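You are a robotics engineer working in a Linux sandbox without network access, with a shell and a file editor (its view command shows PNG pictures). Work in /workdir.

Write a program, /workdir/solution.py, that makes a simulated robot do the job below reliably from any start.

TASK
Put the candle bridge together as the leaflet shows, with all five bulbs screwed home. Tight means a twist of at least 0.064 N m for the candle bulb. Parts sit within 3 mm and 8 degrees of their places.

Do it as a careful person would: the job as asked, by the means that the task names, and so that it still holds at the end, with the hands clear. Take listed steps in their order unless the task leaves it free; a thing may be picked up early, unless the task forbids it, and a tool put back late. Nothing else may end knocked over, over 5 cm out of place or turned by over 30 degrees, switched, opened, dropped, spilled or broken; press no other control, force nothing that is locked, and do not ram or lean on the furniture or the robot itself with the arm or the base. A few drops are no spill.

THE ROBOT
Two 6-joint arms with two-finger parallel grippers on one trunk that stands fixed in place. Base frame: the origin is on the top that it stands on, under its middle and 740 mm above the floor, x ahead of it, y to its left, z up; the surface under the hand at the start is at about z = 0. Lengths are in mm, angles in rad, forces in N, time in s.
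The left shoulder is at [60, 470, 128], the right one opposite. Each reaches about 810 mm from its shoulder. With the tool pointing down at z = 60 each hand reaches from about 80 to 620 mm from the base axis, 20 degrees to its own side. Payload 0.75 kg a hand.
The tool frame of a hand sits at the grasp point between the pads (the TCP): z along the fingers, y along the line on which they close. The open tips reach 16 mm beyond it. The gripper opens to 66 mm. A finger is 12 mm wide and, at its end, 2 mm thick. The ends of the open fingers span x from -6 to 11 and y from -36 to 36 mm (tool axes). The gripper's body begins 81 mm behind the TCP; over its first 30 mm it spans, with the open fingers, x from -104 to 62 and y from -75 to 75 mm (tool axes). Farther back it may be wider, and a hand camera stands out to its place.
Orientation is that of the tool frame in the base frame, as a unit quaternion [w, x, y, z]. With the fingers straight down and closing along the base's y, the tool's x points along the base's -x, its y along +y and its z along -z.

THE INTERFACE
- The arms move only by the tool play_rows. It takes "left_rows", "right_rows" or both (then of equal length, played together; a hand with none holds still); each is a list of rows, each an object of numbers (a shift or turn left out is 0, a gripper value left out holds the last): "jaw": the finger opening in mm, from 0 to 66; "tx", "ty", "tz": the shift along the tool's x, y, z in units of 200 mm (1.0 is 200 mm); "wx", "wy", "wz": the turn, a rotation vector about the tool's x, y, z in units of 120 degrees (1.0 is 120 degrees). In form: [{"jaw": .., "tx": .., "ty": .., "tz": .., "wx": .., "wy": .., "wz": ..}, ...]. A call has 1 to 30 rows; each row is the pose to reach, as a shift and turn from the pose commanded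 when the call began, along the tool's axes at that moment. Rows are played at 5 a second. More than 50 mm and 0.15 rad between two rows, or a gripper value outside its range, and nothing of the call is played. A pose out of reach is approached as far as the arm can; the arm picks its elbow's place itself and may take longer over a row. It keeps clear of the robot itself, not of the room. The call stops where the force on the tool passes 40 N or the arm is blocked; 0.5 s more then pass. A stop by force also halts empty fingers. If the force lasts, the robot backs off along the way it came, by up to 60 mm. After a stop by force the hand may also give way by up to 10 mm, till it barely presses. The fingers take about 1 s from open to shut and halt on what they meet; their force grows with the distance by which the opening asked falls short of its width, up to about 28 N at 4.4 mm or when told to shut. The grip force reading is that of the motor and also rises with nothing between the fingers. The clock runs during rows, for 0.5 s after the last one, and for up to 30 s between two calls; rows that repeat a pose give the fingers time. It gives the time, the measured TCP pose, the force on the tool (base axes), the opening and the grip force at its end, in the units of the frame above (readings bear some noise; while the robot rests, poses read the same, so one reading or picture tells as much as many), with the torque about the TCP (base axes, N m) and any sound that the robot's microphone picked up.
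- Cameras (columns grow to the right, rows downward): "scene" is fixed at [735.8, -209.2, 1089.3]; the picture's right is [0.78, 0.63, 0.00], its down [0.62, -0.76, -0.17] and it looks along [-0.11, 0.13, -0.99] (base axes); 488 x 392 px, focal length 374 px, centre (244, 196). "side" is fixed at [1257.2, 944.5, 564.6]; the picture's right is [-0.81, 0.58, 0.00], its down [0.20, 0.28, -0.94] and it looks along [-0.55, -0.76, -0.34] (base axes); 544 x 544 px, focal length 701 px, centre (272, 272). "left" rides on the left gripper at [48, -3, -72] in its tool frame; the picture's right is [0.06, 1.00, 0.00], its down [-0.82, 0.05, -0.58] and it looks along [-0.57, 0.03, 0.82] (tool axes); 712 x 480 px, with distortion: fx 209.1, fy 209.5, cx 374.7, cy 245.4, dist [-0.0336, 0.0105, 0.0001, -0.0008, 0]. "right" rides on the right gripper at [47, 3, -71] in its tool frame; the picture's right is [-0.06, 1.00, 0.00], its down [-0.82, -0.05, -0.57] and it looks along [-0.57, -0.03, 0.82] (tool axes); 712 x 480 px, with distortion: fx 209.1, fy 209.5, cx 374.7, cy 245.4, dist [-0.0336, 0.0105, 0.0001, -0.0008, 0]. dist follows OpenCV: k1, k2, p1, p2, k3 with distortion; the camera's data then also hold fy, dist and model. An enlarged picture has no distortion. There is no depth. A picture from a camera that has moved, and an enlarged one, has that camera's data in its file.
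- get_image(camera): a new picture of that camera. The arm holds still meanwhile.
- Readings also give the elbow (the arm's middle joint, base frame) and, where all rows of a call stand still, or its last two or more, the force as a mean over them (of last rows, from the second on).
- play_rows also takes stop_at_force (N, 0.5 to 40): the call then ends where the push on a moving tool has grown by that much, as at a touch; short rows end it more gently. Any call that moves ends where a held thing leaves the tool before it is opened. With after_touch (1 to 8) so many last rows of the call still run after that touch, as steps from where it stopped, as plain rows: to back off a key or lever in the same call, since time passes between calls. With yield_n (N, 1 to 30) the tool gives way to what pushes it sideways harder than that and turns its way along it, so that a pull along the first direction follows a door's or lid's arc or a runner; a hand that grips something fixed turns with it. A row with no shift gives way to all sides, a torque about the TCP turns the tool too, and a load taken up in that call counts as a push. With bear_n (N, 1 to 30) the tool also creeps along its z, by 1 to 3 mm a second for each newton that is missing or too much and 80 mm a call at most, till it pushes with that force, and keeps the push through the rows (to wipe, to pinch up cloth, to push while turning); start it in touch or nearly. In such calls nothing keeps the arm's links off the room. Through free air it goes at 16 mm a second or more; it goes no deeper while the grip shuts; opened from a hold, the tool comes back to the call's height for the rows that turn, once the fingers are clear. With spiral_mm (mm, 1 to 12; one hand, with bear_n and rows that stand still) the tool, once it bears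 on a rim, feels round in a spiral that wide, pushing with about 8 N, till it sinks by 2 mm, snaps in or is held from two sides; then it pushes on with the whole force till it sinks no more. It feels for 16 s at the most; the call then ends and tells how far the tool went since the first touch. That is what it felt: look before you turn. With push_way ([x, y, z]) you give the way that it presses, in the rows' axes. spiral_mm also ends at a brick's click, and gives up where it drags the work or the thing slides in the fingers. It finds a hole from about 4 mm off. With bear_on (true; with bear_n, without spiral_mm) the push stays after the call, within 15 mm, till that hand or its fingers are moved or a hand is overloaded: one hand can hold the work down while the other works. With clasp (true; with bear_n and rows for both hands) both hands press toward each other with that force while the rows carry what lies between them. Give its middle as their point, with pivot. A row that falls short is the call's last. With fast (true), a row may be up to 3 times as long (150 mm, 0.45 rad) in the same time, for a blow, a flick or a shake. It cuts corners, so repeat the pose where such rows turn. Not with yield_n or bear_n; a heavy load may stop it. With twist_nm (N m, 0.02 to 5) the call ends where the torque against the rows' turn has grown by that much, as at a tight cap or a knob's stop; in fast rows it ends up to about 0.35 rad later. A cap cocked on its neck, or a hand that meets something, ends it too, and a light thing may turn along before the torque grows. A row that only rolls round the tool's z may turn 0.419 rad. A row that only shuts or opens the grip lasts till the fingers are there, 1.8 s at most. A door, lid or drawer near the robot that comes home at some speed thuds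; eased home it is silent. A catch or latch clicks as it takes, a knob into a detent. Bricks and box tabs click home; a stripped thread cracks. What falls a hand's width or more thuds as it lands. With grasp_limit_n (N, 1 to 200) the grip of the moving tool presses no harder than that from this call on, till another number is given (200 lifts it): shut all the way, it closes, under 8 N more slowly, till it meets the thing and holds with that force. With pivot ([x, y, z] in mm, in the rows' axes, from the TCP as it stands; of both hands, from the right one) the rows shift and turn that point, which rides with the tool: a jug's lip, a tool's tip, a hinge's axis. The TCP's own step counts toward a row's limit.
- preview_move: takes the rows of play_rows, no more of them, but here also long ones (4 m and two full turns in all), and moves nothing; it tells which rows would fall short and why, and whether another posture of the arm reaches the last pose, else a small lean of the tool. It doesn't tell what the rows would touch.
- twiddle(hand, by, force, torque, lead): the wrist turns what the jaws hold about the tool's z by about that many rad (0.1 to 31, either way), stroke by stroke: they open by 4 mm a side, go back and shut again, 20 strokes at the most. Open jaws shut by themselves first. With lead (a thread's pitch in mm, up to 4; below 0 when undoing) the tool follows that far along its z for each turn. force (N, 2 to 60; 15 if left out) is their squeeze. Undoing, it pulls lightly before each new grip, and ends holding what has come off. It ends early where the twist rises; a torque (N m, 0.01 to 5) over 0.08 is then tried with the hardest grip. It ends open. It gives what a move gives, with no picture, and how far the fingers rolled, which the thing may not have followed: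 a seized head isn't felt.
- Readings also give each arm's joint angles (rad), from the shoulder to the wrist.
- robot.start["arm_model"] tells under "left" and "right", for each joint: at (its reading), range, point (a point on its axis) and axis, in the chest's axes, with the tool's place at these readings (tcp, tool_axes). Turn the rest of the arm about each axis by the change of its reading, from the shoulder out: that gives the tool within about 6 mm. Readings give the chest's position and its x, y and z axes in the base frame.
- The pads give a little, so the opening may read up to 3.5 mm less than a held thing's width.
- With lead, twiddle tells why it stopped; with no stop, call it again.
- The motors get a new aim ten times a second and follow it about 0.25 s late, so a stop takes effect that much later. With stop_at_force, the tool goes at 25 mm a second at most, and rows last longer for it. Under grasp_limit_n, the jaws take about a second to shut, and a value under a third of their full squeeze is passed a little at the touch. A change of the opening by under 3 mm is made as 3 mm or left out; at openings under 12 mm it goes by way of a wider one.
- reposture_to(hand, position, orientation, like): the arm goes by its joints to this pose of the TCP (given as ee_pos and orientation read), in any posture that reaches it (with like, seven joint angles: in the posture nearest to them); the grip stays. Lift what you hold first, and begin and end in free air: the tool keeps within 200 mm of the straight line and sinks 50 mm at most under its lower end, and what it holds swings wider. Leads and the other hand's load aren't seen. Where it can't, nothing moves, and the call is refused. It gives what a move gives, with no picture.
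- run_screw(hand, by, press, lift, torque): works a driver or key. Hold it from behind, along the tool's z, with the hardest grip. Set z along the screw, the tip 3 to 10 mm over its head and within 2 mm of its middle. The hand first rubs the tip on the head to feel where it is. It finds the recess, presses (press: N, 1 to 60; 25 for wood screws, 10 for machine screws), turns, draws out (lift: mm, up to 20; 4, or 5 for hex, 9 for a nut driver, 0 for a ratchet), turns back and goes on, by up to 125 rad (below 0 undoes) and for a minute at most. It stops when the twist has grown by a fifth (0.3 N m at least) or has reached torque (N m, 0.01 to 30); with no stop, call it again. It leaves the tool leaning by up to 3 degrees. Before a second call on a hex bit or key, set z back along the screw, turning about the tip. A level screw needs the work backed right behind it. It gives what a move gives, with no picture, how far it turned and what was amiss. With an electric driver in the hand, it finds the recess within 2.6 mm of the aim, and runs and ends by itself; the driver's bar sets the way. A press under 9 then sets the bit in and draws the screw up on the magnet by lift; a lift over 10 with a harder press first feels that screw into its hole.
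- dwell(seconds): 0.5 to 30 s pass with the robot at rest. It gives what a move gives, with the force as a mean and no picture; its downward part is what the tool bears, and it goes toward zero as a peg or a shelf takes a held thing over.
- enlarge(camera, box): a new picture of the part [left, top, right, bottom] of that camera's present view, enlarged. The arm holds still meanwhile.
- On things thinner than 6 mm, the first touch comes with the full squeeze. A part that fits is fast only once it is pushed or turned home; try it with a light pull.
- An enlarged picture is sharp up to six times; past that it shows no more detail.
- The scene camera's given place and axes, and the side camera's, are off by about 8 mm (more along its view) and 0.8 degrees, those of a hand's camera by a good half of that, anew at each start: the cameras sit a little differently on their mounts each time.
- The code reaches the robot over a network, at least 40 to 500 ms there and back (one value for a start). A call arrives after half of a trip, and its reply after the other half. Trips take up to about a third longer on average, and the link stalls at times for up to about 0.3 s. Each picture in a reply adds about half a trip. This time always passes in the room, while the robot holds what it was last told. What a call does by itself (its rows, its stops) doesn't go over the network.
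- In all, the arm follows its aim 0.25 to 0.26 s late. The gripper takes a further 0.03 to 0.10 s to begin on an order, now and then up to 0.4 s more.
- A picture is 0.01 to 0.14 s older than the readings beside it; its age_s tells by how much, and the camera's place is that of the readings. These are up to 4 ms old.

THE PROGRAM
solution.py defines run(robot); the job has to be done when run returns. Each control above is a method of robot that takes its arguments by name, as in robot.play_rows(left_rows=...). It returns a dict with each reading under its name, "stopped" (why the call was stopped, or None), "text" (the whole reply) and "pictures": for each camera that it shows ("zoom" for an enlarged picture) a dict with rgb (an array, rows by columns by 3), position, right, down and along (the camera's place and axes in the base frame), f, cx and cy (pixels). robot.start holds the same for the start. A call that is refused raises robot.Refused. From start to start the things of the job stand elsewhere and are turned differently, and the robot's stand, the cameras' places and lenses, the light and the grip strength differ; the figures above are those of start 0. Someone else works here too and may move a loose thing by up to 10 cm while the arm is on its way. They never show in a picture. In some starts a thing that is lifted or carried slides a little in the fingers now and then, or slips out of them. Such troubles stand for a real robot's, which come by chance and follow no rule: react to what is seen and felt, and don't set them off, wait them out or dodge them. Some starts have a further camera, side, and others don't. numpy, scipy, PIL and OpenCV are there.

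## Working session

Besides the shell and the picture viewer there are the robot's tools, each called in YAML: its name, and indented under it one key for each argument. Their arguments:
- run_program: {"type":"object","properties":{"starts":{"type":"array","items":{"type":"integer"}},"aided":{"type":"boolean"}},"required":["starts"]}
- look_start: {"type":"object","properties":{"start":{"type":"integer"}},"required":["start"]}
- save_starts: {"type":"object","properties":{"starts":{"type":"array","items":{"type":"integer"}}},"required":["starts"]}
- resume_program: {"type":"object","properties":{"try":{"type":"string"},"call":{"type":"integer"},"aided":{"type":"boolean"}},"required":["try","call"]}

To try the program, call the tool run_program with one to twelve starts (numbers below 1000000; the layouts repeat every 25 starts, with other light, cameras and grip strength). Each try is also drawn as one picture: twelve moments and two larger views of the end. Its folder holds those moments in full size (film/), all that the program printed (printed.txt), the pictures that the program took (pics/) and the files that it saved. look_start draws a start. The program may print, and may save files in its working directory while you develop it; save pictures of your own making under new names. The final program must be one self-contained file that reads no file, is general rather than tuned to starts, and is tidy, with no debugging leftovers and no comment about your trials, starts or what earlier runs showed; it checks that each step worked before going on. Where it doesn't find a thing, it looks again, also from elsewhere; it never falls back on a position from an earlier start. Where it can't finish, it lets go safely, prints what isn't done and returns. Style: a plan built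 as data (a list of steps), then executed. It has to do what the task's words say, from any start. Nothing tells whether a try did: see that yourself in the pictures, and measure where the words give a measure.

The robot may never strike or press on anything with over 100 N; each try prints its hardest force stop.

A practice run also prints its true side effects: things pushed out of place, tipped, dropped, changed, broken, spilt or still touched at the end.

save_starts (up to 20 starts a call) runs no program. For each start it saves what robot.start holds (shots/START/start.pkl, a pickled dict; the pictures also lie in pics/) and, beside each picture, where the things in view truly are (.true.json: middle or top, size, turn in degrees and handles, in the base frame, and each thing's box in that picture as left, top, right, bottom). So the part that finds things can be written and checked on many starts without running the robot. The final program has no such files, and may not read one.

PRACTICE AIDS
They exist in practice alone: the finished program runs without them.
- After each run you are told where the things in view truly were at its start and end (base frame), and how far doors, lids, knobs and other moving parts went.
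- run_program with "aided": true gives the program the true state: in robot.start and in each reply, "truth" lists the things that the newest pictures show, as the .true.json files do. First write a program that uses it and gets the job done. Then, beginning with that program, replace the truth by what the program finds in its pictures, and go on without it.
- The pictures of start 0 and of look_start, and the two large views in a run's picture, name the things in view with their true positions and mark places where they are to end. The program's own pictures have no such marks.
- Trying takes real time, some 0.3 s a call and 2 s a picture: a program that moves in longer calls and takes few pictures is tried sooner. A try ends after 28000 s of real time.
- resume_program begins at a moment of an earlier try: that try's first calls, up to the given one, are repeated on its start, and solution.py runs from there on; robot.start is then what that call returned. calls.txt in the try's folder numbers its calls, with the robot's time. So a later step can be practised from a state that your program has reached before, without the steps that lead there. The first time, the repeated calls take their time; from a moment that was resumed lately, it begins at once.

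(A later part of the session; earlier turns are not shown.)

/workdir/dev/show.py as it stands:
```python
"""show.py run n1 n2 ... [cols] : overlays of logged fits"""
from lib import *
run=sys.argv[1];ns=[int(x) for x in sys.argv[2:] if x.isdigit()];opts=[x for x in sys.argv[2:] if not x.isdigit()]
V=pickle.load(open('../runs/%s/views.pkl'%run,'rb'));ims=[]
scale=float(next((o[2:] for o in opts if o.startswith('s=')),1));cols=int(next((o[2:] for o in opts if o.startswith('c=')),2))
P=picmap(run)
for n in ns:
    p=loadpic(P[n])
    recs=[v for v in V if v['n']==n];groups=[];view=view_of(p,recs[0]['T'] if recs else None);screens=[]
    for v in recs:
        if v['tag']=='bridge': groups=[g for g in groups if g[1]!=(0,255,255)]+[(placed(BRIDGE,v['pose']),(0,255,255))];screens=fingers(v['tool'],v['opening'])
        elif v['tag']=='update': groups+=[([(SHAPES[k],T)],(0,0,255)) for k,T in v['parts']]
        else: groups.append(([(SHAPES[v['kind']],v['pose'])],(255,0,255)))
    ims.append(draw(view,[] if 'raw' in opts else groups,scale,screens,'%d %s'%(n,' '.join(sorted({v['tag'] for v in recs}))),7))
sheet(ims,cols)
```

run_program:
  starts: [303,312,313,314,315,316,317,318,319,320,321,323]

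```text
start 303: the program ran to its end; ended at 2041 s after 1209 calls; force stops 0; side effects: none; picture: runs/036_start303/film.png
truly, at the start (base frame, mm): candle bridge middle [429.0, 9.0, 79.0], turned 95.0 degrees; drip cup middle [676.0, -430.0, 12.0], turned 79.0 degrees; candle sleeve middle [628.0, -262.0, 42.0], turned 139.0 degrees; drip cup middle [579.0, -300.0, 18.0], turned 90.0 degrees; candle sleeve middle [571.0, -358.0, 42.0], turned -76.0 degrees; drip cup middle [515.0, -300.0, 18.0], turned 90.0 degrees; candle sleeve middle [408.0, -386.0, 42.0], turned 134.0 degrees; drip cup middle [441.0, -321.0, 18.0], turned -113.0 degrees; candle sleeve middle [520.0, -219.0, 10.0], turned 1.0 degrees; drip cup middle [311.0, -287.0, 6.0], turned 76.0 degrees; candle sleeve middle [315.0, -349.0, 30.0], turned -179.0 degrees; wooden tree middle [596.0, 215.0, 24.0], turned -16.0 degrees; wooden tree middle [538.0, 218.0, 24.0], turned 137.0 degrees; wooden tree middle [483.0, 290.0, 32.0], turned 90.0 degrees; wooden tree middle [419.0, 290.0, 32.0], turned 90.0 degrees; candle bulb middle [685.0, 311.0, 28.0], turned 103.0 degrees
truly, at the end (base frame, mm): candle bridge middle [431.0, 14.0, 79.0], turned 96.0 degrees; drip cup middle [394.0, 176.0, 51.0], turned 138.0 degrees; candle sleeve middle [394.0, 176.0, 78.0], turned 149.0 degrees; drip cup middle [420.0, -70.0, 75.0], turned 91.0 degrees; candle sleeve middle [402.0, 93.0, 102.0], turned -118.0 degrees; drip cup middle [411.0, 11.0, 99.0], turned 121.0 degrees; candle sleeve middle [411.0, 12.0, 126.0], turned 144.0 degrees; drip cup middle [403.0, 93.0, 75.0], turned 151.0 degrees; candle sleeve middle [429.0, -152.0, 78.0], turned -141.0 degrees; drip cup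 middle [429.0, -153.0, 51.0], turned 9.0 degrees; candle sleeve middle [420.0, -71.0, 102.0], turned -164.0 degrees; wooden tree middle [465.0, -25.0, 33.0], turned -38.0 degrees; wooden tree middle [457.0, 59.0, 33.0], turned 128.0 degrees; wooden tree middle [475.0, -107.0, 33.0], turned 139.0 degrees; wooden tree middle [449.0, 141.0, 33.0], turned 121.0 degrees; candle bulb middle [393.0, 176.0, 127.0], turned 77.0 degrees
1209 END cpu109 seated [4, 5, 5, 5] checked 19 tight 5

start 312: the program ran to its end; ended at 2557 s after 1496 calls; force stops 0; side effects: none; picture: runs/036_start312/film.png
truly, at the start (base frame, mm): candle bridge middle [460.0, 0.0, 79.0], turned 90.0 degrees; drip cup middle [682.0, -274.0, 14.0], turned 159.0 degrees; candle sleeve middle [643.0, -375.0, 42.0], turned 90.0 degrees; drip cup middle [592.0, -285.0, 18.0], turned -174.0 degrees; candle sleeve middle [579.0, -375.0, 42.0], turned 90.0 degrees; drip cup middle [428.0, -250.0, 15.0], turned -2.0 degrees; candle sleeve middle [530.0, -394.0, 42.0], turned 75.0 degrees; drip cup middle [436.0, -333.0, 18.0], turned -44.0 degrees; candle sleeve middle [538.0, -236.0, 30.0], turned -178.0 degrees; drip cup middle [309.0, -334.0, 6.0], turned 6.0 degrees; candle sleeve middle [351.0, -239.0, 30.0], turned 50.0 degrees; wooden tree middle [582.0, 201.0, 9.0], turned -160.0 degrees; wooden tree middle [553.0, 217.0, 24.0], turned 76.0 degrees; wooden tree middle [483.0, 290.0, 32.0], turned 90.0 degrees; wooden tree middle [419.0, 290.0, 32.0], turned 90.0 degrees; candle bulb middle [710.0, 229.0, 9.0], turned -126.0 degrees
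truly, at the end (base frame, mm): candle bridge middle [460.0, -3.0, 79.0], turned 90.0 degrees; drip cup middle [440.0, -167.0, 51.0], turned 60.0 degrees; candle sleeve middle [441.0, 80.0, 102.0], turned 82.0 degrees; drip cup middle [440.0, -85.0, 75.0], turned -172.0 degrees; candle sleeve middle [441.0, 163.0, 78.0], turned -135.0 degrees; drip cup middle [441.0, 80.0, 75.0], turned -6.0 degrees; candle sleeve middle [440.0, -85.0, 102.0], turned 114.0 degrees; drip cup middle [441.0, 163.0, 51.0], turned 79.0 degrees; candle sleeve middle [441.0, -2.0, 126.0], turned -131.0 degrees; drip cup middle [441.0, -2.0, 99.0], turned 71.0 degrees; candle sleeve middle [440.0, -167.0, 78.0], turned 51.0 degrees; wooden tree middle [491.0, 122.0, 33.0], turned 75.0 degrees; wooden tree middle [491.0, -45.0, 33.0], turned 113.0 degrees; wooden tree middle [491.0, 40.0, 33.0], turned 105.0 degrees; wooden tree middle [491.0, -128.0, 33.0], turned -105.0 degrees; candle bulb middle [440.0, 80.0, 151.0], turned 178.0 degrees
509 ! put a cup in place 2: a cup is not where it was
594 ! put a cup in place 1: no cup can be taken
1496 END cpu137 seated [4, 5, 5, 5] checked 19 tight 5

start 313: the program ran to its end; ended at 2580 s after 1466 calls; force stops 0; side effects: none; picture: runs/036_start313/film.png
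truly, at the start (base frame, mm): candle bridge middle [460.0, 0.0, 79.0], turned 90.0 degrees; drip cup middle [639.0, -414.0, 18.0], turned -101.0 degrees; candle sleeve middle [463.0, -414.0, 42.0], turned 60.0 degrees; drip cup middle [590.0, -306.0, 18.0], turned 89.0 degrees; candle sleeve middle [588.0, -381.0, 42.0], turned 89.0 degrees; drip cup middle [473.0, -280.0, 18.0], turned 51.0 degrees; candle sleeve middle [535.0, -336.0, 42.0], turned 21.0 degrees; drip cup middle [447.0, -350.0, 18.0], turned 98.0 degrees; candle sleeve middle [542.0, -234.0, 30.0], turned 179.0 degrees; drip cup middle [229.0, -279.0, 6.0], turned 115.0 degrees; candle sleeve middle [313.0, -236.0, 30.0], turned -67.0 degrees; wooden tree middle [482.0, 296.0, 32.0], turned -75.0 degrees; wooden tree middle [496.0, 239.0, 14.0], turned 172.0 degrees; wooden tree middle [571.0, 220.0, 9.0], turned 105.0 degrees; wooden tree middle [442.0, 245.0, 24.0], turned -114.0 degrees; candle bulb middle [541.0, 458.0, 9.0], turned 0.0 degrees
truly, at the end (base frame, mm): candle bridge middle [463.0, -2.0, 79.0], turned 90.0 degrees; drip cup middle [443.0, 80.0, 75.0], turned -102.0 degrees; candle sleeve middle [442.0, 163.0, 78.0], turned 18.0 degrees; drip cup middle [444.0, -84.0, 75.0], turned 119.0 degrees; candle sleeve middle [443.0, 81.0, 102.0], turned 58.0 degrees; drip cup middle [442.0, 163.0, 51.0], turned 108.0 degrees; candle sleeve middle [444.0, -85.0, 102.0], turned 50.0 degrees; drip cup middle [443.0, -2.0, 99.0], turned 163.0 degrees; candle sleeve middle [443.0, -2.0, 126.0], turned -172.0 degrees; drip cup middle [444.0, -167.0, 51.0], turned 113.0 degrees; candle sleeve middle [444.0, -167.0, 78.0], turned -63.0 degrees; wooden tree middle [494.0, -44.0, 33.0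], turned -38.0 degrees; wooden tree middle [494.0, 41.0, 33.0], turned 143.0 degrees; wooden tree middle [493.0, 124.0, 33.0], turned 16.0 degrees; wooden tree middle [495.0, -126.0, 33.0], turned 0.0 degrees; candle bulb middle [444.0, -167.0, 127.0], turned 150.0 degrees
520 SEARCH cup
1466 END cpu145 seated [4, 5, 5, 5] checked 19 tight 5

start 314: the program ran to its end; ended at 2285 s after 1421 calls; force stops 0; side effects: none; picture: runs/036_start314/film.png
truly, at the start (base frame, mm): candle bridge middle [460.0, 0.0, 79.0], turned 90.0 degrees; drip cup middle [643.0, -300.0, 18.0], turned 90.0 degrees; candle sleeve middle [657.0, -351.0, 42.0], turned 150.0 degrees; drip cup middle [579.0, -300.0, 18.0], turned 90.0 degrees; candle sleeve middle [579.0, -375.0, 42.0], turned 90.0 degrees; drip cup middle [564.0, -241.0, 12.0], turned 17.0 degrees; candle sleeve middle [456.0, -320.0, 42.0], turned -113.0 degrees; drip cup middle [450.0, -251.0, 16.0], turned 8.0 degrees; candle sleeve middle [462.0, -361.0, 42.0], turned 76.0 degrees; drip cup middle [342.0, -242.0, 6.0], turned 4.0 degrees; candle sleeve middle [309.0, -317.0, 30.0], turned -157.0 degrees; wooden tree middle [611.0, 290.0, 32.0], turned 90.0 degrees; wooden tree middle [467.0, 234.0, 16.0], turned -8.0 degrees; wooden tree middle [545.0, 160.0, 9.0], turned -28.0 degrees; wooden tree middle [419.0, 290.0, 32.0], turned 90.0 degrees; candle bulb middle [624.0, 242.0, 28.0], turned 176.0 degrees
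truly, at the end (base frame, mm): candle bridge middle [460.0, -1.0, 79.0], turned 91.0 degrees; drip cup middle [443.0, -167.0, 51.0], turned 153.0 degrees; candle sleeve middle [439.0, 81.0, 102.0], turned -180.0 degrees; drip cup middle [441.0, -84.0, 75.0], turned 123.0 degrees; candle sleeve middle [438.0, 164.0, 78.0], turned 83.0 degrees; drip cup middle [440.0, -1.0, 99.0], turned -14.0 degrees; candle sleeve middle [442.0, -84.0, 102.0], turned -88.0 degrees; drip cup middle [439.0, 80.0, 75.0], turned 5.0 degrees; candle sleeve middle [440.0, -1.0, 126.0], turned 82.0 degrees; drip cup middle [438.0, 164.0, 51.0], turned -33.0 degrees; candle sleeve middle [443.0, -166.0, 78.0], turned -151.0 degrees; wooden tree middle [492.0, -42.0, 33.0], turned 131.0 degrees; wooden tree middle [493.0, -125.0, 33.0], turned 114.0 degrees; wooden tree middle [489.0, 125.0, 33.0], turned 177.0 degrees; wooden tree middle [490.0, 42.0, 33.0], turned 144.0 degrees; candle bulb middle [439.0, 81.0, 151.0], turned -143.0 degrees
1421 END cpu116 seated [4, 5, 5, 5] checked 19 tight 5

start 315: the program ran to its end; ended at 2147 s after 1392 calls; force stops 0; side effects: none; picture: runs/036_start315/film.png
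truly, at the start (base frame, mm): candle bridge middle [441.0, 0.0, 79.0], turned 89.0 degrees; drip cup middle [441.0, -401.0, 18.0], turned -88.0 degrees; candle sleeve middle [670.0, -375.0, 42.0], turned 167.0 degrees; drip cup middle [579.0, -247.0, 13.0], turned -151.0 degrees; candle sleeve middle [589.0, -355.0, 42.0], turned -110.0 degrees; drip cup middle [517.0, -303.0, 18.0], turned 90.0 degrees; candle sleeve middle [379.0, -394.0, 42.0], turned 106.0 degrees; drip cup middle [417.0, -305.0, 18.0], turned -159.0 degrees; candle sleeve middle [463.0, -234.0, 28.0], turned 29.0 degrees; drip cup middle [324.0, -302.0, 6.0], turned 117.0 degrees; candle sleeve middle [353.0, -232.0, 30.0], turned 90.0 degrees; wooden tree middle [537.0, 226.0, 24.0], turned 147.0 degrees; wooden tree middle [547.0, 290.0, 32.0], turned 90.0 degrees; wooden tree middle [483.0, 290.0, 32.0], turned 90.0 degrees; wooden tree middle [419.0, 290.0, 32.0], turned 90.0 degrees; candle bulb middle [535.0, 407.0, 28.0], turned -120.0 degrees
truly, at the end (base frame, mm): candle bridge middle [436.0, -1.0, 79.0], turned 89.0 degrees; drip cup middle [417.0, 82.0, 75.0], turned 116.0 degrees; candle sleeve middle [417.0, 82.0, 102.0], turned -94.0 degrees; drip cup middle [417.0, 164.0, 51.0], turned 168.0 degrees; candle sleeve middle [416.0, -1.0, 126.0], turned -52.0 degrees; drip cup middle [414.0, -166.0, 51.0], turned -75.0 degrees; candle sleeve middle [414.0, -166.0, 78.0], turned 132.0 degrees; drip cup middle [416.0, -1.0, 99.0], turned -104.0 degrees; candle sleeve middle [417.0, 164.0, 78.0], turned 24.0 degrees; drip cup middle [415.0, -84.0, 75.0], turned 133.0 degrees; candle sleeve middle [415.0, -83.0, 102.0], turned 115.0 degrees; wooden tree middle [467.0, -44.0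, 33.0], turned -165.0 degrees; wooden tree middle [468.0, 40.0, 33.0], turned 73.0 degrees; wooden tree middle [466.0, -126.0, 33.0], turned 104.0 degrees; wooden tree middle [468.0, 123.0, 33.0], turned 46.0 degrees; candle bulb middle [415.0, -84.0, 151.0], turned -139.0 degrees
360 ! put a cup in place 3: the right arm was stopped: stopped in row 7 (right hand): the held thing left the tool; the commanded pose
1392 END cpu136 seated [4, 5, 5, 5] checked 19 tight 5

start 316: the program ran to its end; ended at 2104 s after 1303 calls; force stops 0; side effects: none; picture: runs/036_start316/film.png
truly, at the start (base frame, mm): candle bridge middle [483.0, -6.0, 79.0], turned 96.0 degrees; drip cup middle [681.0, -314.0, 15.0], turned 163.0 degrees; candle sleeve middle [665.0, -391.0, 42.0], turned 125.0 degrees; drip cup middle [579.0, -300.0, 18.0], turned 90.0 degrees; candle sleeve middle [579.0, -375.0, 42.0], turned 90.0 degrees; drip cup middle [478.0, -363.0, 18.0], turned -5.0 degrees; candle sleeve middle [538.0, -379.0, 42.0], turned -166.0 degrees; drip cup middle [451.0, -300.0, 18.0], turned 90.0 degrees; candle sleeve middle [429.0, -388.0, 42.0], turned 60.0 degrees; drip cup middle [322.0, -289.0, 6.0], turned 132.0 degrees; candle sleeve middle [397.0, -317.0, 42.0], turned 79.0 degrees; wooden tree middle [586.0, 231.0, 24.0], turned 135.0 degrees; wooden tree middle [547.0, 290.0, 32.0], turned 90.0 degrees; wooden tree middle [483.0, 290.0, 32.0], turned 90.0 degrees; wooden tree middle [419.0, 290.0, 32.0], turned 90.0 degrees; candle bulb middle [685.0, 322.0, 28.0], turned 5.0 degrees
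truly, at the end (base frame, mm): candle bridge middle [481.0, -2.0, 79.0], turned 97.0 degrees; drip cup middle [481.0, -168.0, 51.0], turned -50.0 degrees; candle sleeve middle [442.0, 159.0, 78.0], turned 130.0 degrees; drip cup middle [441.0, 160.0, 51.0], turned 147.0 degrees; candle sleeve middle [462.0, -4.0, 126.0], turned 77.0 degrees; drip cup middle [471.0, -86.0, 75.0], turned 13.0 degrees; candle sleeve middle [451.0, 77.0, 102.0], turned 158.0 degrees; drip cup middle [451.0, 77.0, 75.0], turned -28.0 degrees; candle sleeve middle [471.0, -86.0, 102.0], turned 88.0 degrees; drip cup middle [462.0, -4.0, 99.0], turned -175.0 degrees; candle sleeve middle [481.0, -168.0, 78.0], turned 90.0 degrees; wooden tree middle [517.0, -39.0, 33.0], turned -170.0 degrees; wooden tree middle [526.0, -122.0, 33.0], turned 116.0 degrees; wooden tree middle [506.0, 44.0, 33.0], turned -119.0 degrees; wooden tree middle [496.0, 126.0, 33.0], turned -60.0 degrees; candle bulb middle [451.0, 78.0, 151.0], turned -47.0 degrees
1281 ! put a bulb in place 5: no bulb can be taken
1283 ! put a bulb in place 5: no bulb can be taken
1286 ! put a bulb in place 5: no bulb can be taken
1288 ! put a bulb in place 5: no bulb can be taken
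1290 ! put a bulb in place 5: no bulb can be taken
1292 ! put a bulb in place 5: no bulb can be taken
1294 ! put a bulb in place 5: no bulb can be taken
1297 ! put a bulb in place 5: no bulb can be taken
1299 ! put a bulb in place 5: no bulb can be taken
1301 ! put a bulb in place 5: no bulb can be taken
1303 ! put a bulb in place 5: no bulb can be taken
1303 <run_path>.Abort
1303 END cpu135 seated [4, 5, 5, 4] checked 18 tight 4

start 317: the program ran to its end; ended at 2396 s after 1374 calls; force stops 0; side effects: none; picture: runs/036_start317/film.png
truly, at the start (base frame, mm): candle bridge middle [456.0, 15.0, 79.0], turned 95.0 degrees; drip cup middle [684.0, -357.0, 15.0], turned -70.0 degrees; candle sleeve middle [624.0, -357.0, 42.0], turned -48.0 degrees; drip cup middle [586.0, -298.0, 18.0], turned 87.0 degrees; candle sleeve middle [583.0, -373.0, 42.0], turned 87.0 degrees; drip cup middle [524.0, -251.0, 18.0], turned 119.0 degrees; candle sleeve middle [472.0, -387.0, 42.0], turned 42.0 degrees; drip cup middle [433.0, -263.0, 18.0], turned -20.0 degrees; candle sleeve middle [430.0, -364.0, 42.0], turned 126.0 degrees; drip cup middle [226.0, -305.0, 6.0], turned -133.0 degrees; candle sleeve middle [290.0, -237.0, 30.0], turned -53.0 degrees; wooden tree middle [611.0, 290.0, 32.0], turned 90.0 degrees; wooden tree middle [553.0, 225.0, 24.0], turned 169.0 degrees; wooden tree middle [591.0, 232.0, 9.0], turned -18.0 degrees; wooden tree middle [419.0, 290.0, 32.0], turned 90.0 degrees; candle bulb middle [549.0, 455.0, 9.0], turned -156.0 degrees
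truly, at the end (base frame, mm): candle bridge middle [456.0, 14.0, 79.0], turned 95.0 degrees; drip cup middle [451.0, -153.0, 51.0], turned 91.0 degrees; candle sleeve middle [436.0, 12.0, 126.0], turned -8.0 degrees; drip cup middle [430.0, 94.0, 75.0], turned -149.0 degrees; candle sleeve middle [423.0, 177.0, 78.0], turned 37.0 degrees; drip cup middle [423.0, 177.0, 51.0], turned 2.0 degrees; candle sleeve middle [430.0, 94.0, 102.0], turned -19.0 degrees; drip cup middle [437.0, 12.0, 99.0], turned -88.0 degrees; candle sleeve middle [444.0, -70.0, 102.0], turned 159.0 degrees; drip cup middle [444.0, -70.0, 75.0], turned -129.0 degrees; candle sleeve middle [451.0, -152.0, 78.0], turned -83.0 degrees; wooden tree middle [490.0, -25.0, 33.0], turned 76.0 degrees; wooden tree middle [483.0, 59.0, 33.0], turned 162.0 degrees; wooden tree middle [476.0, 141.0, 33.0], turned 5.0 degrees; wooden tree middle [498.0, -108.0, 33.0], turned 110.0 degrees; candle bulb middle [429.0, 94.0, 151.0], turned -32.0 degrees
1374 END cpu128 seated [4, 5, 5, 5] checked 19 tight 5

start 318: the program ran to its end; ended at 2353 s after 1483 calls; force stops 0; side effects: none; picture: runs/036_start318/film.png
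truly, at the start (base frame, mm): candle bridge middle [456.0, -8.0, 79.0], turned 94.0 degrees; drip cup middle [628.0, -420.0, 15.0], turned -13.0 degrees; candle sleeve middle [581.0, -460.0, 10.0], turned 178.0 degrees; drip cup middle [593.0, -328.0, 18.0], turned 177.0 degrees; candle sleeve middle [597.0, -213.0, 10.0], turned -174.0 degrees; drip cup middle [536.0, -312.0, 18.0], turned 115.0 degrees; candle sleeve middle [499.0, -394.0, 42.0], turned -19.0 degrees; drip cup middle [451.0, -300.0, 18.0], turned 90.0 degrees; candle sleeve middle [454.0, -345.0, 42.0], turned 64.0 degrees; drip cup middle [350.0, -355.0, 15.0], turned -23.0 degrees; candle sleeve middle [339.0, -303.0, 30.0], turned 45.0 degrees; wooden tree middle [602.0, 227.0, 24.0], turned -120.0 degrees; wooden tree middle [560.0, 213.0, 24.0], turned 106.0 degrees; wooden tree middle [427.0, 231.0, 13.0], turned -119.0 degrees; wooden tree middle [419.0, 290.0, 32.0], turned 90.0 degrees; candle bulb middle [641.0, 244.0, 28.0], turned -168.0 degrees
truly, at the end (base frame, mm): candle bridge middle [459.0, -14.0, 79.0], turned 92.0 degrees; drip cup middle [432.0, 150.0, 51.0], turned 57.0 degrees; candle sleeve middle [432.0, 150.0, 78.0], turned -39.0 degrees; drip cup middle [443.0, -97.0, 75.0], turned -101.0 degrees; candle sleeve middle [447.0, -180.0, 78.0], turned 92.0 degrees; drip cup middle [440.0, -15.0, 99.0], turned 175.0 degrees; candle sleeve middle [436.0, 67.0, 102.0], turned 118.0 degrees; drip cup middle [447.0, -180.0, 51.0], turned 56.0 degrees; candle sleeve middle [439.0, -15.0, 126.0], turned 123.0 degrees; drip cup middle [436.0, 68.0, 75.0], turned -121.0 degrees; candle sleeve middle [443.0, -97.0, 102.0], turned 72.0 degrees; wooden tree middle [489.0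, 29.0, 33.0], turned 106.0 degrees; wooden tree middle [492.0, -55.0, 33.0], turned 153.0 degrees; wooden tree middle [485.0, 112.0, 33.0], turned 126.0 degrees; wooden tree middle [495.0, -138.0, 33.0], turned 132.0 degrees; candle bulb middle [436.0, 68.0, 151.0], turned -143.0 degrees
1483 END cpu122 seated [4, 5, 5, 5] checked 19 tight 5

start 319: the program ran to its end; ended at 2496 s after 1316 calls; force stops 0; side effects: none; picture: runs/036_start319/film.png
truly, at the start (base frame, mm): candle bridge middle [448.0, -6.0, 79.0], turned 91.0 degrees; drip cup middle [684.0, -310.0, 13.0], turned -66.0 degrees; candle sleeve middle [422.0, -465.0, 10.0], turned -176.0 degrees; drip cup middle [579.0, -300.0, 18.0], turned 90.0 degrees; candle sleeve middle [579.0, -375.0, 42.0], turned 90.0 degrees; drip cup middle [495.0, -268.0, 18.0], turned -102.0 degrees; candle sleeve middle [492.0, -357.0, 42.0], turned -83.0 degrees; drip cup middle [441.0, -260.0, 18.0], turned -4.0 degrees; candle sleeve middle [473.0, -320.0, 42.0], turned 97.0 degrees; drip cup middle [337.0, -233.0, 6.0], turned 63.0 degrees; candle sleeve middle [339.0, -291.0, 30.0], turned 29.0 degrees; wooden tree middle [611.0, 209.0, 24.0], turned -4.0 degrees; wooden tree middle [545.0, 314.0, 32.0], turned 85.0 degrees; wooden tree middle [555.0, 207.0, 24.0], turned -127.0 degrees; wooden tree middle [417.0, 326.0, 32.0], turned 85.0 degrees; candle bulb middle [647.0, 375.0, 38.0], turned 85.0 degrees
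truly, at the end (base frame, mm): candle bridge middle [449.0, -9.0, 79.0], turned 91.0 degrees; drip cup middle [432.0, -175.0, 51.0], turned -64.0 degrees; candle sleeve middle [432.0, -175.0, 78.0], turned 121.0 degrees; drip cup middle [426.0, 156.0, 51.0], turned 177.0 degrees; candle sleeve middle [426.0, 156.0, 78.0], turned 158.0 degrees; drip cup middle [428.0, 74.0, 75.0], turned -6.0 degrees; candle sleeve middle [429.0, -9.0, 126.0], turned -13.0 degrees; drip cup middle [429.0, -9.0, 99.0], turned 93.0 degrees; candle sleeve middle [428.0, 73.0, 102.0], turned -118.0 degrees; drip cup middle [430.0, -92.0, 75.0], turned 2.0 degrees; candle sleeve middle [430.0, -92.0, 102.0], turned 40.0 degrees; wooden tree middle [481.0, -51.0, 33.0], turned 45.0 degrees; wooden tree middle [482.0, -133.0, 33.0], turned 43.0 degrees; wooden tree middle [479.0, 34.0, 33.0], turned -132.0 degrees; wooden tree middle [478.0, 117.0, 33.0], turned 104.0 degrees; candle bulb middle [430.0, -92.0, 151.0], turned -45.0 degrees
1316 END cpu113 seated [4, 5, 5, 5] checked 19 tight 5

start 320: the program ran to its end; ended at 2775 s after 1575 calls; force stops 0; side effects: none; picture: runs/036_start320/film.png
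truly, at the start (base frame, mm): candle bridge middle [460.0, 0.0, 79.0], turned 90.0 degrees; drip cup middle [657.0, -336.0, 18.0], turned 2.0 degrees; candle sleeve middle [695.0, -446.0, 10.0], turned -127.0 degrees; drip cup middle [579.0, -300.0, 18.0], turned 90.0 degrees; candle sleeve middle [579.0, -375.0, 42.0], turned 90.0 degrees; drip cup middle [494.0, -250.0, 15.0], turned -179.0 degrees; candle sleeve middle [405.0, -301.0, 42.0], turned -121.0 degrees; drip cup middle [499.0, -311.0, 18.0], turned 29.0 degrees; candle sleeve middle [487.0, -372.0, 42.0], turned -162.0 degrees; drip cup middle [319.0, -308.0, 6.0], turned -157.0 degrees; candle sleeve middle [387.0, -375.0, 42.0], turned 90.0 degrees; wooden tree middle [499.0, 234.0, 16.0], turned 118.0 degrees; wooden tree middle [547.0, 290.0, 32.0], turned 90.0 degrees; wooden tree middle [542.0, 217.0, 24.0], turned -20.0 degrees; wooden tree middle [419.0, 290.0, 32.0], turned 90.0 degrees; candle bulb middle [610.0, 450.0, 9.0], turned 178.0 degrees
truly, at the end (base frame, mm): candle bridge middle [460.0, 1.0, 79.0], turned 90.0 degrees; drip cup middle [440.0, 1.0, 99.0], turned 79.0 degrees; candle sleeve middle [440.0, -164.0, 78.0], turned 146.0 degrees; drip cup middle [440.0, 166.0, 51.0], turned 123.0 degrees; candle sleeve middle [440.0, 83.0, 102.0], turned -145.0 degrees; drip cup middle [439.0, 84.0, 75.0], turned 135.0 degrees; candle sleeve middle [440.0, 1.0, 126.0], turned -58.0 degrees; drip cup middle [440.0, -164.0, 51.0], turned 40.0 degrees; candle sleeve middle [439.0, 166.0, 78.0], turned 144.0 degrees; drip cup middle [440.0, -82.0, 75.0], turned -139.0 degrees; candle sleeve middle [440.0, -81.0, 102.0], turned 116.0 degrees; wooden tree middle [504.0, 108.0, 30.0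], turned 38.0 degrees; wooden tree middle [473.0, -80.0, 30.0], turned 3.0 degrees; wooden tree middle [491.0, 43.0, 33.0], turned -48.0 degrees; wooden tree middle [491.0, -41.0, 33.0], turned 37.0 degrees; candle bulb middle [440.0, -164.0, 127.0], turned 86.0 degrees
1551 ! put a tree in place 1: no tree can be taken
1553 ! put a tree in place 1: no tree can be taken
1556 ! put a tree in place 1: no tree can be taken
1558 ! put a tree in place 1: no tree can be taken
1561 ! put a tree in place 1: no tree can be taken
1563 ! put a tree in place 1: no tree can be taken
1565 ! put a tree in place 1: no tree can be taken
1568 ! put a tree in place 1: no tree can be taken
1570 ! put a tree in place 1: no tree can be taken
1573 ! put a tree in place 1: no tree can be taken
1575 ! put a tree in place 1: no tree can be taken
1575 <run_path>.Abort
1575 END cpu190 seated [3, 5, 5, 5] checked 17 tight 5

start 321: the program ran to its end; ended at 2085 s after 1330 calls; force stops 1, the hardest at 40 N; side effects: none; picture: runs/036_start321/film.png
truly, at the start (base frame, mm): candle bridge middle [457.0, -2.0, 79.0], turned 90.0 degrees; drip cup middle [673.0, -265.0, 18.0], turned -162.0 degrees; candle sleeve middle [638.0, -447.0, 10.0], turned -177.0 degrees; drip cup middle [589.0, -296.0, 18.0], turned 90.0 degrees; candle sleeve middle [588.0, -371.0, 42.0], turned 90.0 degrees; drip cup middle [515.0, -320.0, 18.0], turned 130.0 degrees; candle sleeve middle [554.0, -235.0, 30.0], turned 153.0 degrees; drip cup middle [438.0, -318.0, 18.0], turned -76.0 degrees; candle sleeve middle [476.0, -259.0, 42.0], turned -82.0 degrees; drip cup middle [372.0, -317.0, 18.0], turned 97.0 degrees; candle sleeve middle [335.0, -372.0, 30.0], turned -4.0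 degrees; wooden tree middle [520.0, 217.0, 9.0], turned -163.0 degrees; wooden tree middle [422.0, 247.0, 24.0], turned 152.0 degrees; wooden tree middle [612.0, 208.0, 24.0], turned 72.0 degrees; wooden tree middle [432.0, 310.0, 32.0], turned 86.0 degrees; candle bulb middle [655.0, 458.0, 9.0], turned -166.0 degrees
truly, at the end (base frame, mm): candle bridge middle [447.0, -3.0, 79.0], turned 90.0 degrees; drip cup middle [426.0, 79.0, 75.0], turned -175.0 degrees; candle sleeve middle [428.0, -168.0, 78.0], turned -86.0 degrees; drip cup middle [426.0, 162.0, 51.0], turned 146.0 degrees; candle sleeve middle [426.0, 79.0, 102.0], turned 47.0 degrees; drip cup middle [428.0, -168.0, 51.0], turned -176.0 degrees; candle sleeve middle [426.0, -3.0, 126.0], turned 163.0 degrees; drip cup middle [426.0, -3.0, 99.0], turned -58.0 degrees; candle sleeve middle [425.0, 162.0, 78.0], turned -150.0 degrees; drip cup middle [428.0, -85.0, 75.0], turned 114.0 degrees; candle sleeve middle [427.0, -85.0, 102.0], turned 11.0 degrees; wooden tree middle [476.0, 122.0, 33.0], turned -132.0 degrees; wooden tree middle [478.0, 39.0, 33.0], turned 106.0 degrees; wooden tree middle [478.0, -44.0, 33.0], turned 106.0 degrees; wooden tree middle [479.0, -128.0, 33.0], turned 47.0 degrees; candle bulb middle [425.0, 162.0, 127.0], turned -115.0 degrees
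1003 ! put a bulb in place 3: the left arm was stopped: stopped in row 2 (left hand): the force on the tool passed its limit at 40 N (t
1330 END cpu121 seated [4, 5, 5, 5] checked 19 tight 5

start 323: the program ran to its end; ended at 2338 s after 1404 calls; force stops 0; side effects: none; picture: runs/036_start323/film.png
truly, at the start (base frame, mm): candle bridge middle [453.0, -100.0, 79.0], turned 91.0 degrees; drip cup middle [647.0, -435.0, 18.0], turned 96.0 degrees; candle sleeve middle [582.0, -513.0, 42.0], turned 103.0 degrees; drip cup middle [567.0, -356.0, 18.0], turned 53.0 degrees; candle sleeve middle [579.0, -475.0, 42.0], turned 90.0 degrees; drip cup middle [528.0, -419.0, 18.0], turned 93.0 degrees; candle sleeve middle [464.0, -330.0, 28.0], turned -153.0 degrees; drip cup middle [451.0, -400.0, 18.0], turned 90.0 degrees; candle sleeve middle [497.0, -478.0, 42.0], turned -46.0 degrees; drip cup middle [288.0, -444.0, 6.0], turned 170.0 degrees; candle sleeve middle [305.0, -373.0, 30.0], turned -178.0 degrees; wooden tree middle [544.0, 118.0, 24.0], turned -103.0 degrees; wooden tree middle [560.0, 220.0, 32.0], turned 95.0 degrees; wooden tree middle [579.0, 142.0, 24.0], turned 86.0 degrees; wooden tree middle [510.0, 139.0, 9.0], turned -180.0 degrees; candle bulb middle [713.0, 264.0, 9.0], turned 90.0 degrees
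truly, at the end (base frame, mm): candle bridge middle [452.0, -99.0, 79.0], turned 93.0 degrees; drip cup middle [424.0, 65.0, 51.0], turned -166.0 degrees; candle sleeve middle [436.0, -182.0, 102.0], turned -176.0 degrees; drip cup middle [428.0, -17.0, 75.0], turned 90.0 degrees; candle sleeve middle [440.0, -264.0, 78.0], turned 116.0 degrees; drip cup middle [440.0, -264.0, 51.0], turned 108.0 degrees; candle sleeve middle [424.0, 66.0, 78.0], turned 166.0 degrees; drip cup middle [432.0, -99.0, 99.0], turned 130.0 degrees; candle sleeve middle [428.0, -17.0, 102.0], turned 11.0 degrees; drip cup middle [436.0, -182.0, 75.0], turned -158.0 degrees; candle sleeve middle [432.0, -100.0, 126.0], turned -161.0 degrees; wooden tree middle [485.0, -139.0, 33.0], turned -57.0 degrees; wooden tree middle [489.0, -222.0, 33.0], turned 130.0 degrees; wooden tree middle [480.0, -55.0, 33.0], turned 138.0 degrees; wooden tree middle [477.0, 28.0, 33.0], turned 137.0 degrees; candle bulb middle [424.0, 65.0, 127.0], turned -7.0 degrees
1404 END cpu124 seated [4, 5, 5, 5] checked 19 tight 5
```

```bash
cd /workdir/dev; grep -n "TAKE\|INSERT\|SETDOWN\|PRINT\|SURVEY\|INSPECT\|seats \|REPLY\|let go" ../runs/036_start320/log.txt | cut -d: -f2- | sed 's/  */ /g' | cut -c1-150 | awk '$1<480 || $1>1535' | head -90
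```

```text
 15 10 SURVEY {'bridge': ([462.0, -25.0], 0.7), 'rack': ([522.0, -359.0], 0.4), 'stand': ([513.0, 301.0], 0.7), 'leaflet': ([273.0, -5.0], 2.0), 'edge
 46 107 TAKE left tree [545.8 266.7 31.1] tilt0 h20/12 jaw31 > bridge[-20 82] 6.2 cpu14
 60 131 INSERT tree bridge[-20 82] h20/11 jaw31 q [-0.8 0.5 1. 0. 1.3 0.1]
 81 159 let go, foot off rest [-0.4 0. -0. ] F [1.3, 0.2, 0.4]
 84 162 check_seats tree n65 f0.80 l0.67 [-0.9 0.1 0.3] 0.3
 84 162 seats False []
 84 162 TAKE right tree [440.4 57.5 145.3] tilt0 h20/45 jaw31 > bridge[ 31 -42] 3.5 cpu18
 99 190 INSERT tree bridge[ 31 -42] h21/46 jaw24 q [ 0.5 1. 0.8 0.8 1.4 -1.7]
 149 254 let go, foot off rest [-0.2 -1.4 0.3] F [1.3, 0.0, 1.5]
 152 257 check_seats tree n101 f0.77 l0.61 [ 0.5 -0.8 1.6] 0.3
 152 257 seats True []
 152 257 TAKE left tree [541.7 193.1 23.1] tilt0 h20/45 jaw31 > bridge[31 42] 3.5 cpu25
 167 286 INSERT tree bridge[31 42] h21/45 jaw24 q [-0.5 1. 0.7 -0.8 1.4 1.7]
 205 331 let go, foot off rest [ 1.1 -0.2 0.9] F [-4.2, 1.0, -0.5]
 208 334 check_seats tree n21 f0.75 l0.68 [ 0. 0. -0.3] 0.4
 208 334 check_seats tree n85 f0.77 l0.67 [-0.3 1.1 0.5] 0.4
 208 334 seats True []
 208 334 TAKE left tree [417.8 265.2 31.1] tilt0 h20/12 jaw31 > bridge[-20 82] 5.1 cpu29
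 223 357 INSERT tree bridge[-20 82] h19/11 jaw31 q [-0.8 0.5 1.1 0. 1.3 -0. ]
 242 381 let go, foot off rest [-0.9 -0.3 0.3] F [-2.5, 2.9, -1.1]
 245 384 check_seats tree n0 f0.00 l0.00 [ 0. 0. -0.] 0.0
 245 384 check_seats tree n0 f0.00 l0.00 [0. 0. 0.] 0.0
 245 384 check_seats tree n66 f0.78 l0.68 [-1.6 0.5 0.4] 0.6
 245 384 seats False []
 245 384 TAKE right tree [439.6 58.6 145.4] tilt0 h20/45 jaw31 > bridge[ 31 -125] 2.4 cpu32
 260 413 INSERT tree bridge[ 31 -125] h21/45 jaw31 q [ 0.4 0.9 1. 0.8 1.4 -1.9]
 351 525 let go, foot off rest [-0.7 -2.4 0.6] F [2.9, 0.2, 1.5]
 354 529 check_seats tree n35 f0.77 l0.71 [-0.1 -0.3 -0.6] 0.4
 354 529 check_seats tree n0 f0.00 l0.00 [0. 0. 0.] 0.0
 354 529 check_seats tree n95 f0.79 l0.68 [-0. -0.8 0.9] 0.5
 354 529 seats True []
 354 529 TAKE left tree [501.6 217.5 18.5] tilt62 h20/45r17 jaw31 > bridge[ 31 125] 3.1 cpu43
 357 541 TAKE left tree [499.2 210.3 17. ] tilt54 h20/45 jaw31 > bridge[ 31 125] 2.3 cpu44
 371 563 INSERT tree bridge[ 31 125] h18/45 jaw31 q [-0.4 0.8 1.2 -0.8 1.3 1.9]
 391 588 let go, foot off rest [0.7 0.5 2.4] F [0.2, 0.1, -0.7]
 394 591 check_seats tree n0 f0.00 l0.00 [0. 0. 0.] 0.0
 394 591 check_seats tree n19 f0.73 l0.68 [-0.9 0.3 -0.5] 0.2
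 394 591 check_seats tree n0 f0.00 l0.00 [0. 0. 0.] 0.0
 394 591 check_seats tree n85 f0.78 l0.70 [-0.2 1.2 0.5] 0.6
 394 591 seats True []
 394 591 TAKE right cup [ 584.9 -324. 17.8] tilt0 h9/12 jaw50 > table[347 -30] 5.1 cpu48
 409 621 SETDOWN cup table[347 -30] h8/12
 420 639 let go, foot off rest [0.2 0.9 0.6] F [1.2, 1.4, 0.7]
 422 643 TAKE left cup [347.7 -30. 5.1] tilt0 h9/12 jaw50 > bridge[-20 165] 2.6 cpu51
 439 675 INSERT cup bridge[-20 165] h8/11 jaw50 q [-0.7 0.4 1.5 0. 1.1 -0. ]
 460 702 let go, foot off rest [-0.1 0.5 4. ] F [-1.3, 1.7, -0.7]
 463 705 check_seats tree n0 f0.00 l0.00 [ 0. 0. -0.] 0.0
 463 705 check_seats tree n14 f0.73 l0.63 [ 0. 0.2 -0.3] 0.1
 463 705 check_seats tree n0 f0.00 l0.00 [0. 0. 0.] 0.0
 463 705 check_seats tree n16 f0.75 l0.68 [ 0. 0.1 -0.1] 0.5
 463 705 check_seats cup n116 f0.74 l0.58 [-0.3 0.1 0.9] 0.9
 463 705 seats True []
 463 705 TAKE right cup [ 499.6 -273.5 15.8] tilt41 h6/45r10 jaw50 > bridge[-20 82] 2.4 cpu54
 479 734 INSERT cup bridge[-20 82] h7/46 jaw50 q [ 0.9 0.7 1.1 0.2 0.6 -0.3]
1546 2660 let go, foot off rest [-1. -2. 3.4] F [0.6, -0.1, 0.5]
1549 2663 check_seats tree n48 f0.67 l0.57 [ 0. -0.4 0.2] 1.3
1549 2663 check_seats tree n13 f0.49 l0.44 [-0.3 -0. -0.1] 0.6
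1549 2663 check_seats cup n0 f0.00 l0.00 [0. 0. 0.] 0.0
1549 2663 check_seats cup n15 f0.71 l0.69 [-1.1 -0.4 0.5] 1.6
1549 2663 check_seats cup n0 f0.00 l0.00 [0. 0. 0.] 0.0
1549 2663 check_seats cup n70 f0.82 l0.76 [-0.2 -0.5 2.3] 1.4
1549 2663 check_seats cup n0 f0.00 l0.00 [0. 0. 0.] 0.0
1549 2663 check_seats sleeve n13 f0.88 l0.89 [-0.2 -0.1 -0. ] 0.2
1549 2663 check_seats sleeve n10 f0.80 l0.81 [ 0.3 -0.3 -0. ] 1.6
1549 2663 check_seats sleeve n0 f0.00 l0.00 [0. 0. 0.] 0.0
1549 2663 check_seats sleeve n0 f0.00 l0.00 [0. 0. 0.] 0.0
1549 2663 check_seats sleeve n0 f0.00 l0.00 [0. 0. 0.] 0.0
1549 2663 check_seats bulb n0 f0.00 l0.00 [0. 0. 0.] 0.0
1549 2663 check_seats bulb n0 f0.00 l0.00 [0. 0. 0.] 0.0
1549 2663 check_seats bulb n0 f0.00 l0.00 [0. 0. 0.] 0.0
1549 2663 check_seats bulb n0 f0.00 l0.00 [0. 0. 0.] 0.0
1549 2663 check_seats bulb n0 f0.00 l0.00 [0. 0. 0.] 0.0
1549 2663 check_seats tree n91 f0.77 l0.63 [ 0.5 -1.4 1.6] 1.1
1549 2663 seats True [('tree', 125, 1)]
1551 2674 PRINT Trouble while trying to put a tree in place 1: no tree can be taken
1553 2680 PRINT Trouble while trying to put a tree in place 1: no tree can be taken
1556 2697 PRINT Trouble while trying to put a tree in place 1: no tree can be taken
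1558 2702 PRINT Trouble while trying to put a tree in place 1: no tree can be taken
1561 2716 PRINT Trouble while trying to put a tree in place 1: no tree can be taken
1563 2726 PRINT Trouble while trying to put a tree in place 1: no tree can be taken
1565 2731 PRINT Trouble while trying to put a tree in place 1: no tree can be taken
1568 2747 PRINT Trouble while trying to put a tree in place 1: no tree can be taken
1570 2752 PRINT Trouble while trying to put a tree in place 1: no tree can be taken
1573 2765 PRINT Trouble while trying to put a tree in place 1: no tree can be taken
1575 2774 PRINT Trouble while trying to put a tree in place 1: no tree can be taken
1575 2774 PRINT <run_path>.Abort
1575 2774 PRINT END cpu190 seated [3, 5, 5, 5] checked 17 tight 5
```

View /workdir/runs/036_start320/film.png

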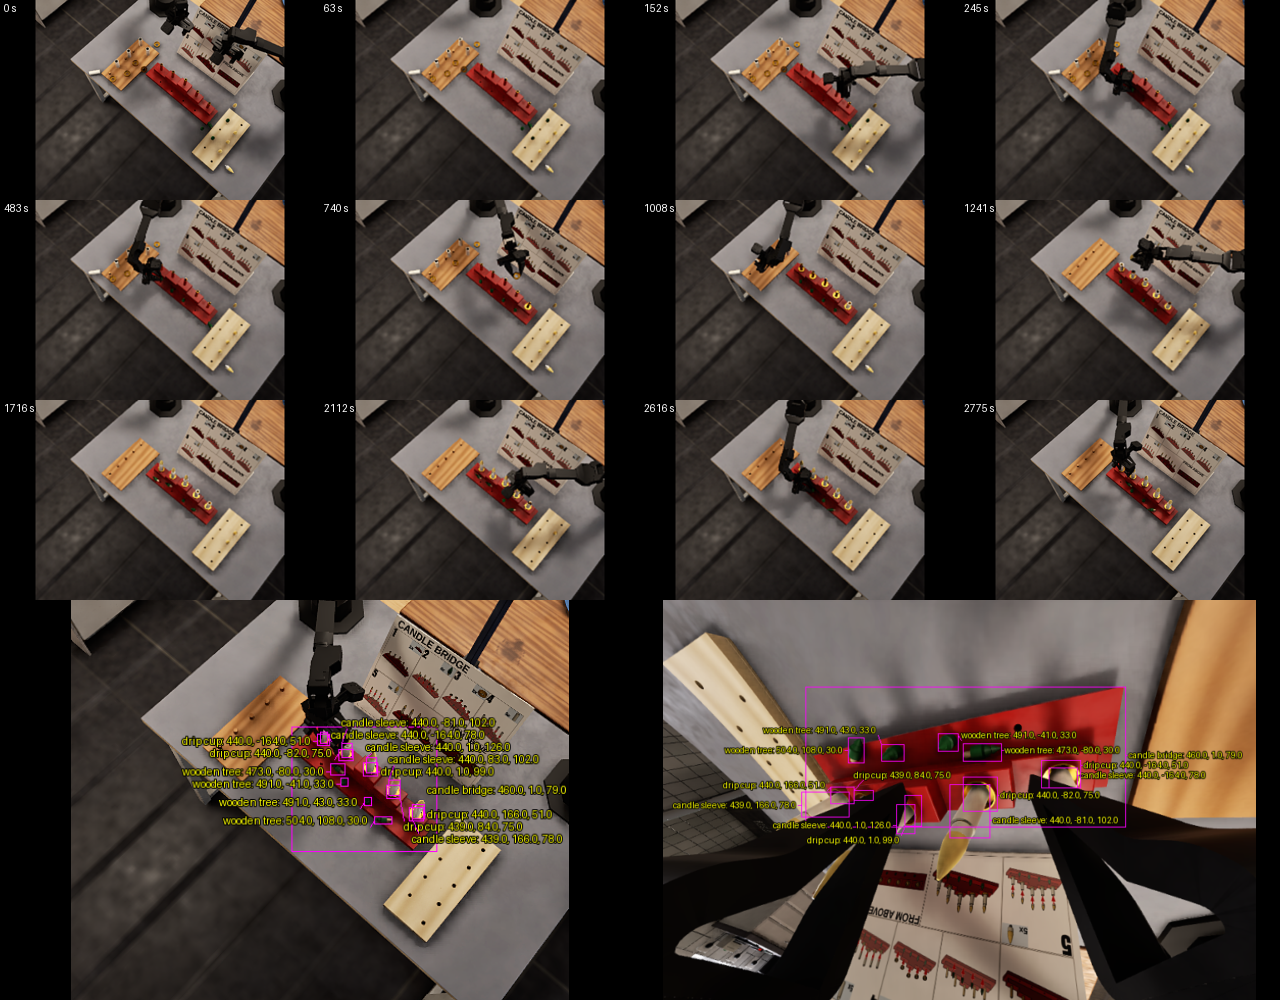

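```bash
cd /workdir/dev; grep "TAKE\|INSERT\|PRINT\|SURVEY\|INSPECT\|  seats \|REPLY\|SCREW" ../runs/036_start320/log.txt | sed 's/  */ /g' | cut -c1-110 | awk '$1>480 && $1<1551' | grep -v "seats True \[\]\|torque grew\|INSERT" | head -70
```

```text
 504 766 TAKE right cup [ 663.3 -359.6 17.8] tilt0 h9/24 jaw50 > bridge[-20 0] 2.6 cpu58
 546 822 TAKE right cup [ 326. -334.2 5.8] tilt0 h9/12 jaw50 > bridge[-20 -82] 2.2 cpu61
 586 877 TAKE right cup [ 504.9 -335.6 17.8] tilt0 h9/0 jaw50 > bridge[ -20 -165] 2.2 cpu64
 625 927 TAKE right sleeve [ 493.7 -396.9 42. ] tilt0 h48/65 jaw35 > bridge[-20 165] 4.0 cpu67
 669 990 TAKE right sleeve [ 585.7 -399.1 42. ] tilt0 h48/45 jaw35 > bridge[-20 82] 2.5 cpu70
 713 1052 TAKE right sleeve [ 410.9 -326.5 42. ] tilt0 h48/35 jaw35 > bridge[-20 0] 2.3 cpu72
 753 1103 TAKE right sleeve [ 394.1 -400.4 42. ] tilt0 h48/24 jaw35 > bridge[-20 -82] 2.1 cpu75
 791 1153 TAKE right sleeve [ 703.4 -468.6 11. ] tilt90 h48/55 jaw35 > bridge[ -20 -165] 2.6 cpu78
 830 1207 TAKE left bulb [607.3 428.4 9.2] tilt90 h17/55 jaw32 > bridge[ -20 -165] 3.5 cpu82
 872 1272 SCREW bridge[ -20 -165]
 930 1421 seats True [('sleeve', -165, 1)]
 930 1421 INSPECT sleeve
 932 1427 TAKE left bulb [323.9 242. 28. ] tilt0 h17/45 jaw32 > bridge[-20 -82] 2.5 cpu88
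 966 1482 SCREW bridge[-20 -82]
1038 1643 TAKE left bulb [576.2 337. 37.7] tilt0 h23/35 jaw32 > bridge[-20 0] 2.7 cpu95
1069 1695 seats True [('sleeve', 0, 1)]
1069 1695 INSPECT sleeve
1072 1709 SCREW bridge[-20 0]
1174 1952 TAKE left bulb [514.6 336.3 37.7] tilt0 h23/12 jaw32 > bridge[-20 82] 2.4 cpu104
1207 1998 SCREW bridge[-20 82]
1271 2150 TAKE left bulb [449.8 334.8 37.7] tilt0 h17/0 jaw32 > bridge[-20 165] 2.0 cpu110
1309 2201 SCREW bridge[-20 165]
1377 2338 SURVEY {'bridge': ([463.0, -23.0], 0.8), 'rack': ([522.0, -359.0], 0.4), 'stand': ([513.0, 301.0], 0
1377 2338 INSPECT tree
1379 2353 seats False [('tree', -42, 1), ('tree', -125, 1)]
1381 2360 seats False [('tree', -42, 1), ('tree', -125, 1)]
1384 2373 seats False [('tree', -42, 1), ('tree', -125, 1), ('sleeve', 165, 1)]
1387 2385 seats False [('tree', -42, 2), ('tree', -125, 2), ('sleeve', 165, 1)]
1389 2388 seats False [('tree', -42, 3), ('tree', -125, 3), ('sleeve', 165, 1)]
1393 2404 seats False [('tree', -42, 3), ('tree', -125, 3), ('sleeve', 165, 1), ('sleeve', 82, 1)]
1398 2423 seats False [('tree', -42, 3), ('tree', -125, 3), ('sleeve', 165, 1), ('sleeve', 82, 1), ('sleeve', 
1400 2428 seats False [('tree', -42, 3), ('tree', -125, 3), ('sleeve', 165, 1), ('sleeve', 82, 1), ('sleeve', 
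1403 2442 seats False [('tree', -42, 3), ('tree', -125, 3), ('tree', 125, 1), ('sleeve', -82, 1)]
1406 2455 seats False [('tree', -42, 3), ('tree', -125, 3), ('tree', 125, 1)]
1408 2459 seats False [('tree', -42, 3), ('tree', -125, 3), ('tree', 125, 1)]
1412 2474 seats False [('tree', -42, 3), ('tree', -125, 3), ('tree', 125, 1)]
1427 2484 SURVEY {'bridge': ([463.0, -23.0], 0.8), 'rack': ([522.0, -359.0], 0.4), 'stand': ([513.0, 301.0], 0
1427 2484 TAKE right tree [ 480.4 -179.6 29.9] tilt90 ends jaw60 > table[ 436 -560] 11.9 cpu134
1453 2541 TAKE right tree [ 460. -560. 8.9] tilt90 h24/45 jaw31 > bridge[ 31 -42] 4.5 cpu136
1549 2663 seats True [('tree', 125, 1)]
```

```bash
cd /workdir/dev; python3 show.py 036_start320 152 354 394 932 1072 1379 s=.8 c=3 raw; cp ../m.png ../m1.png;  python3 show.py 036_start320 152 354 394 932 1072 1379 s=.9 c=3
```

```text
(no output)
```

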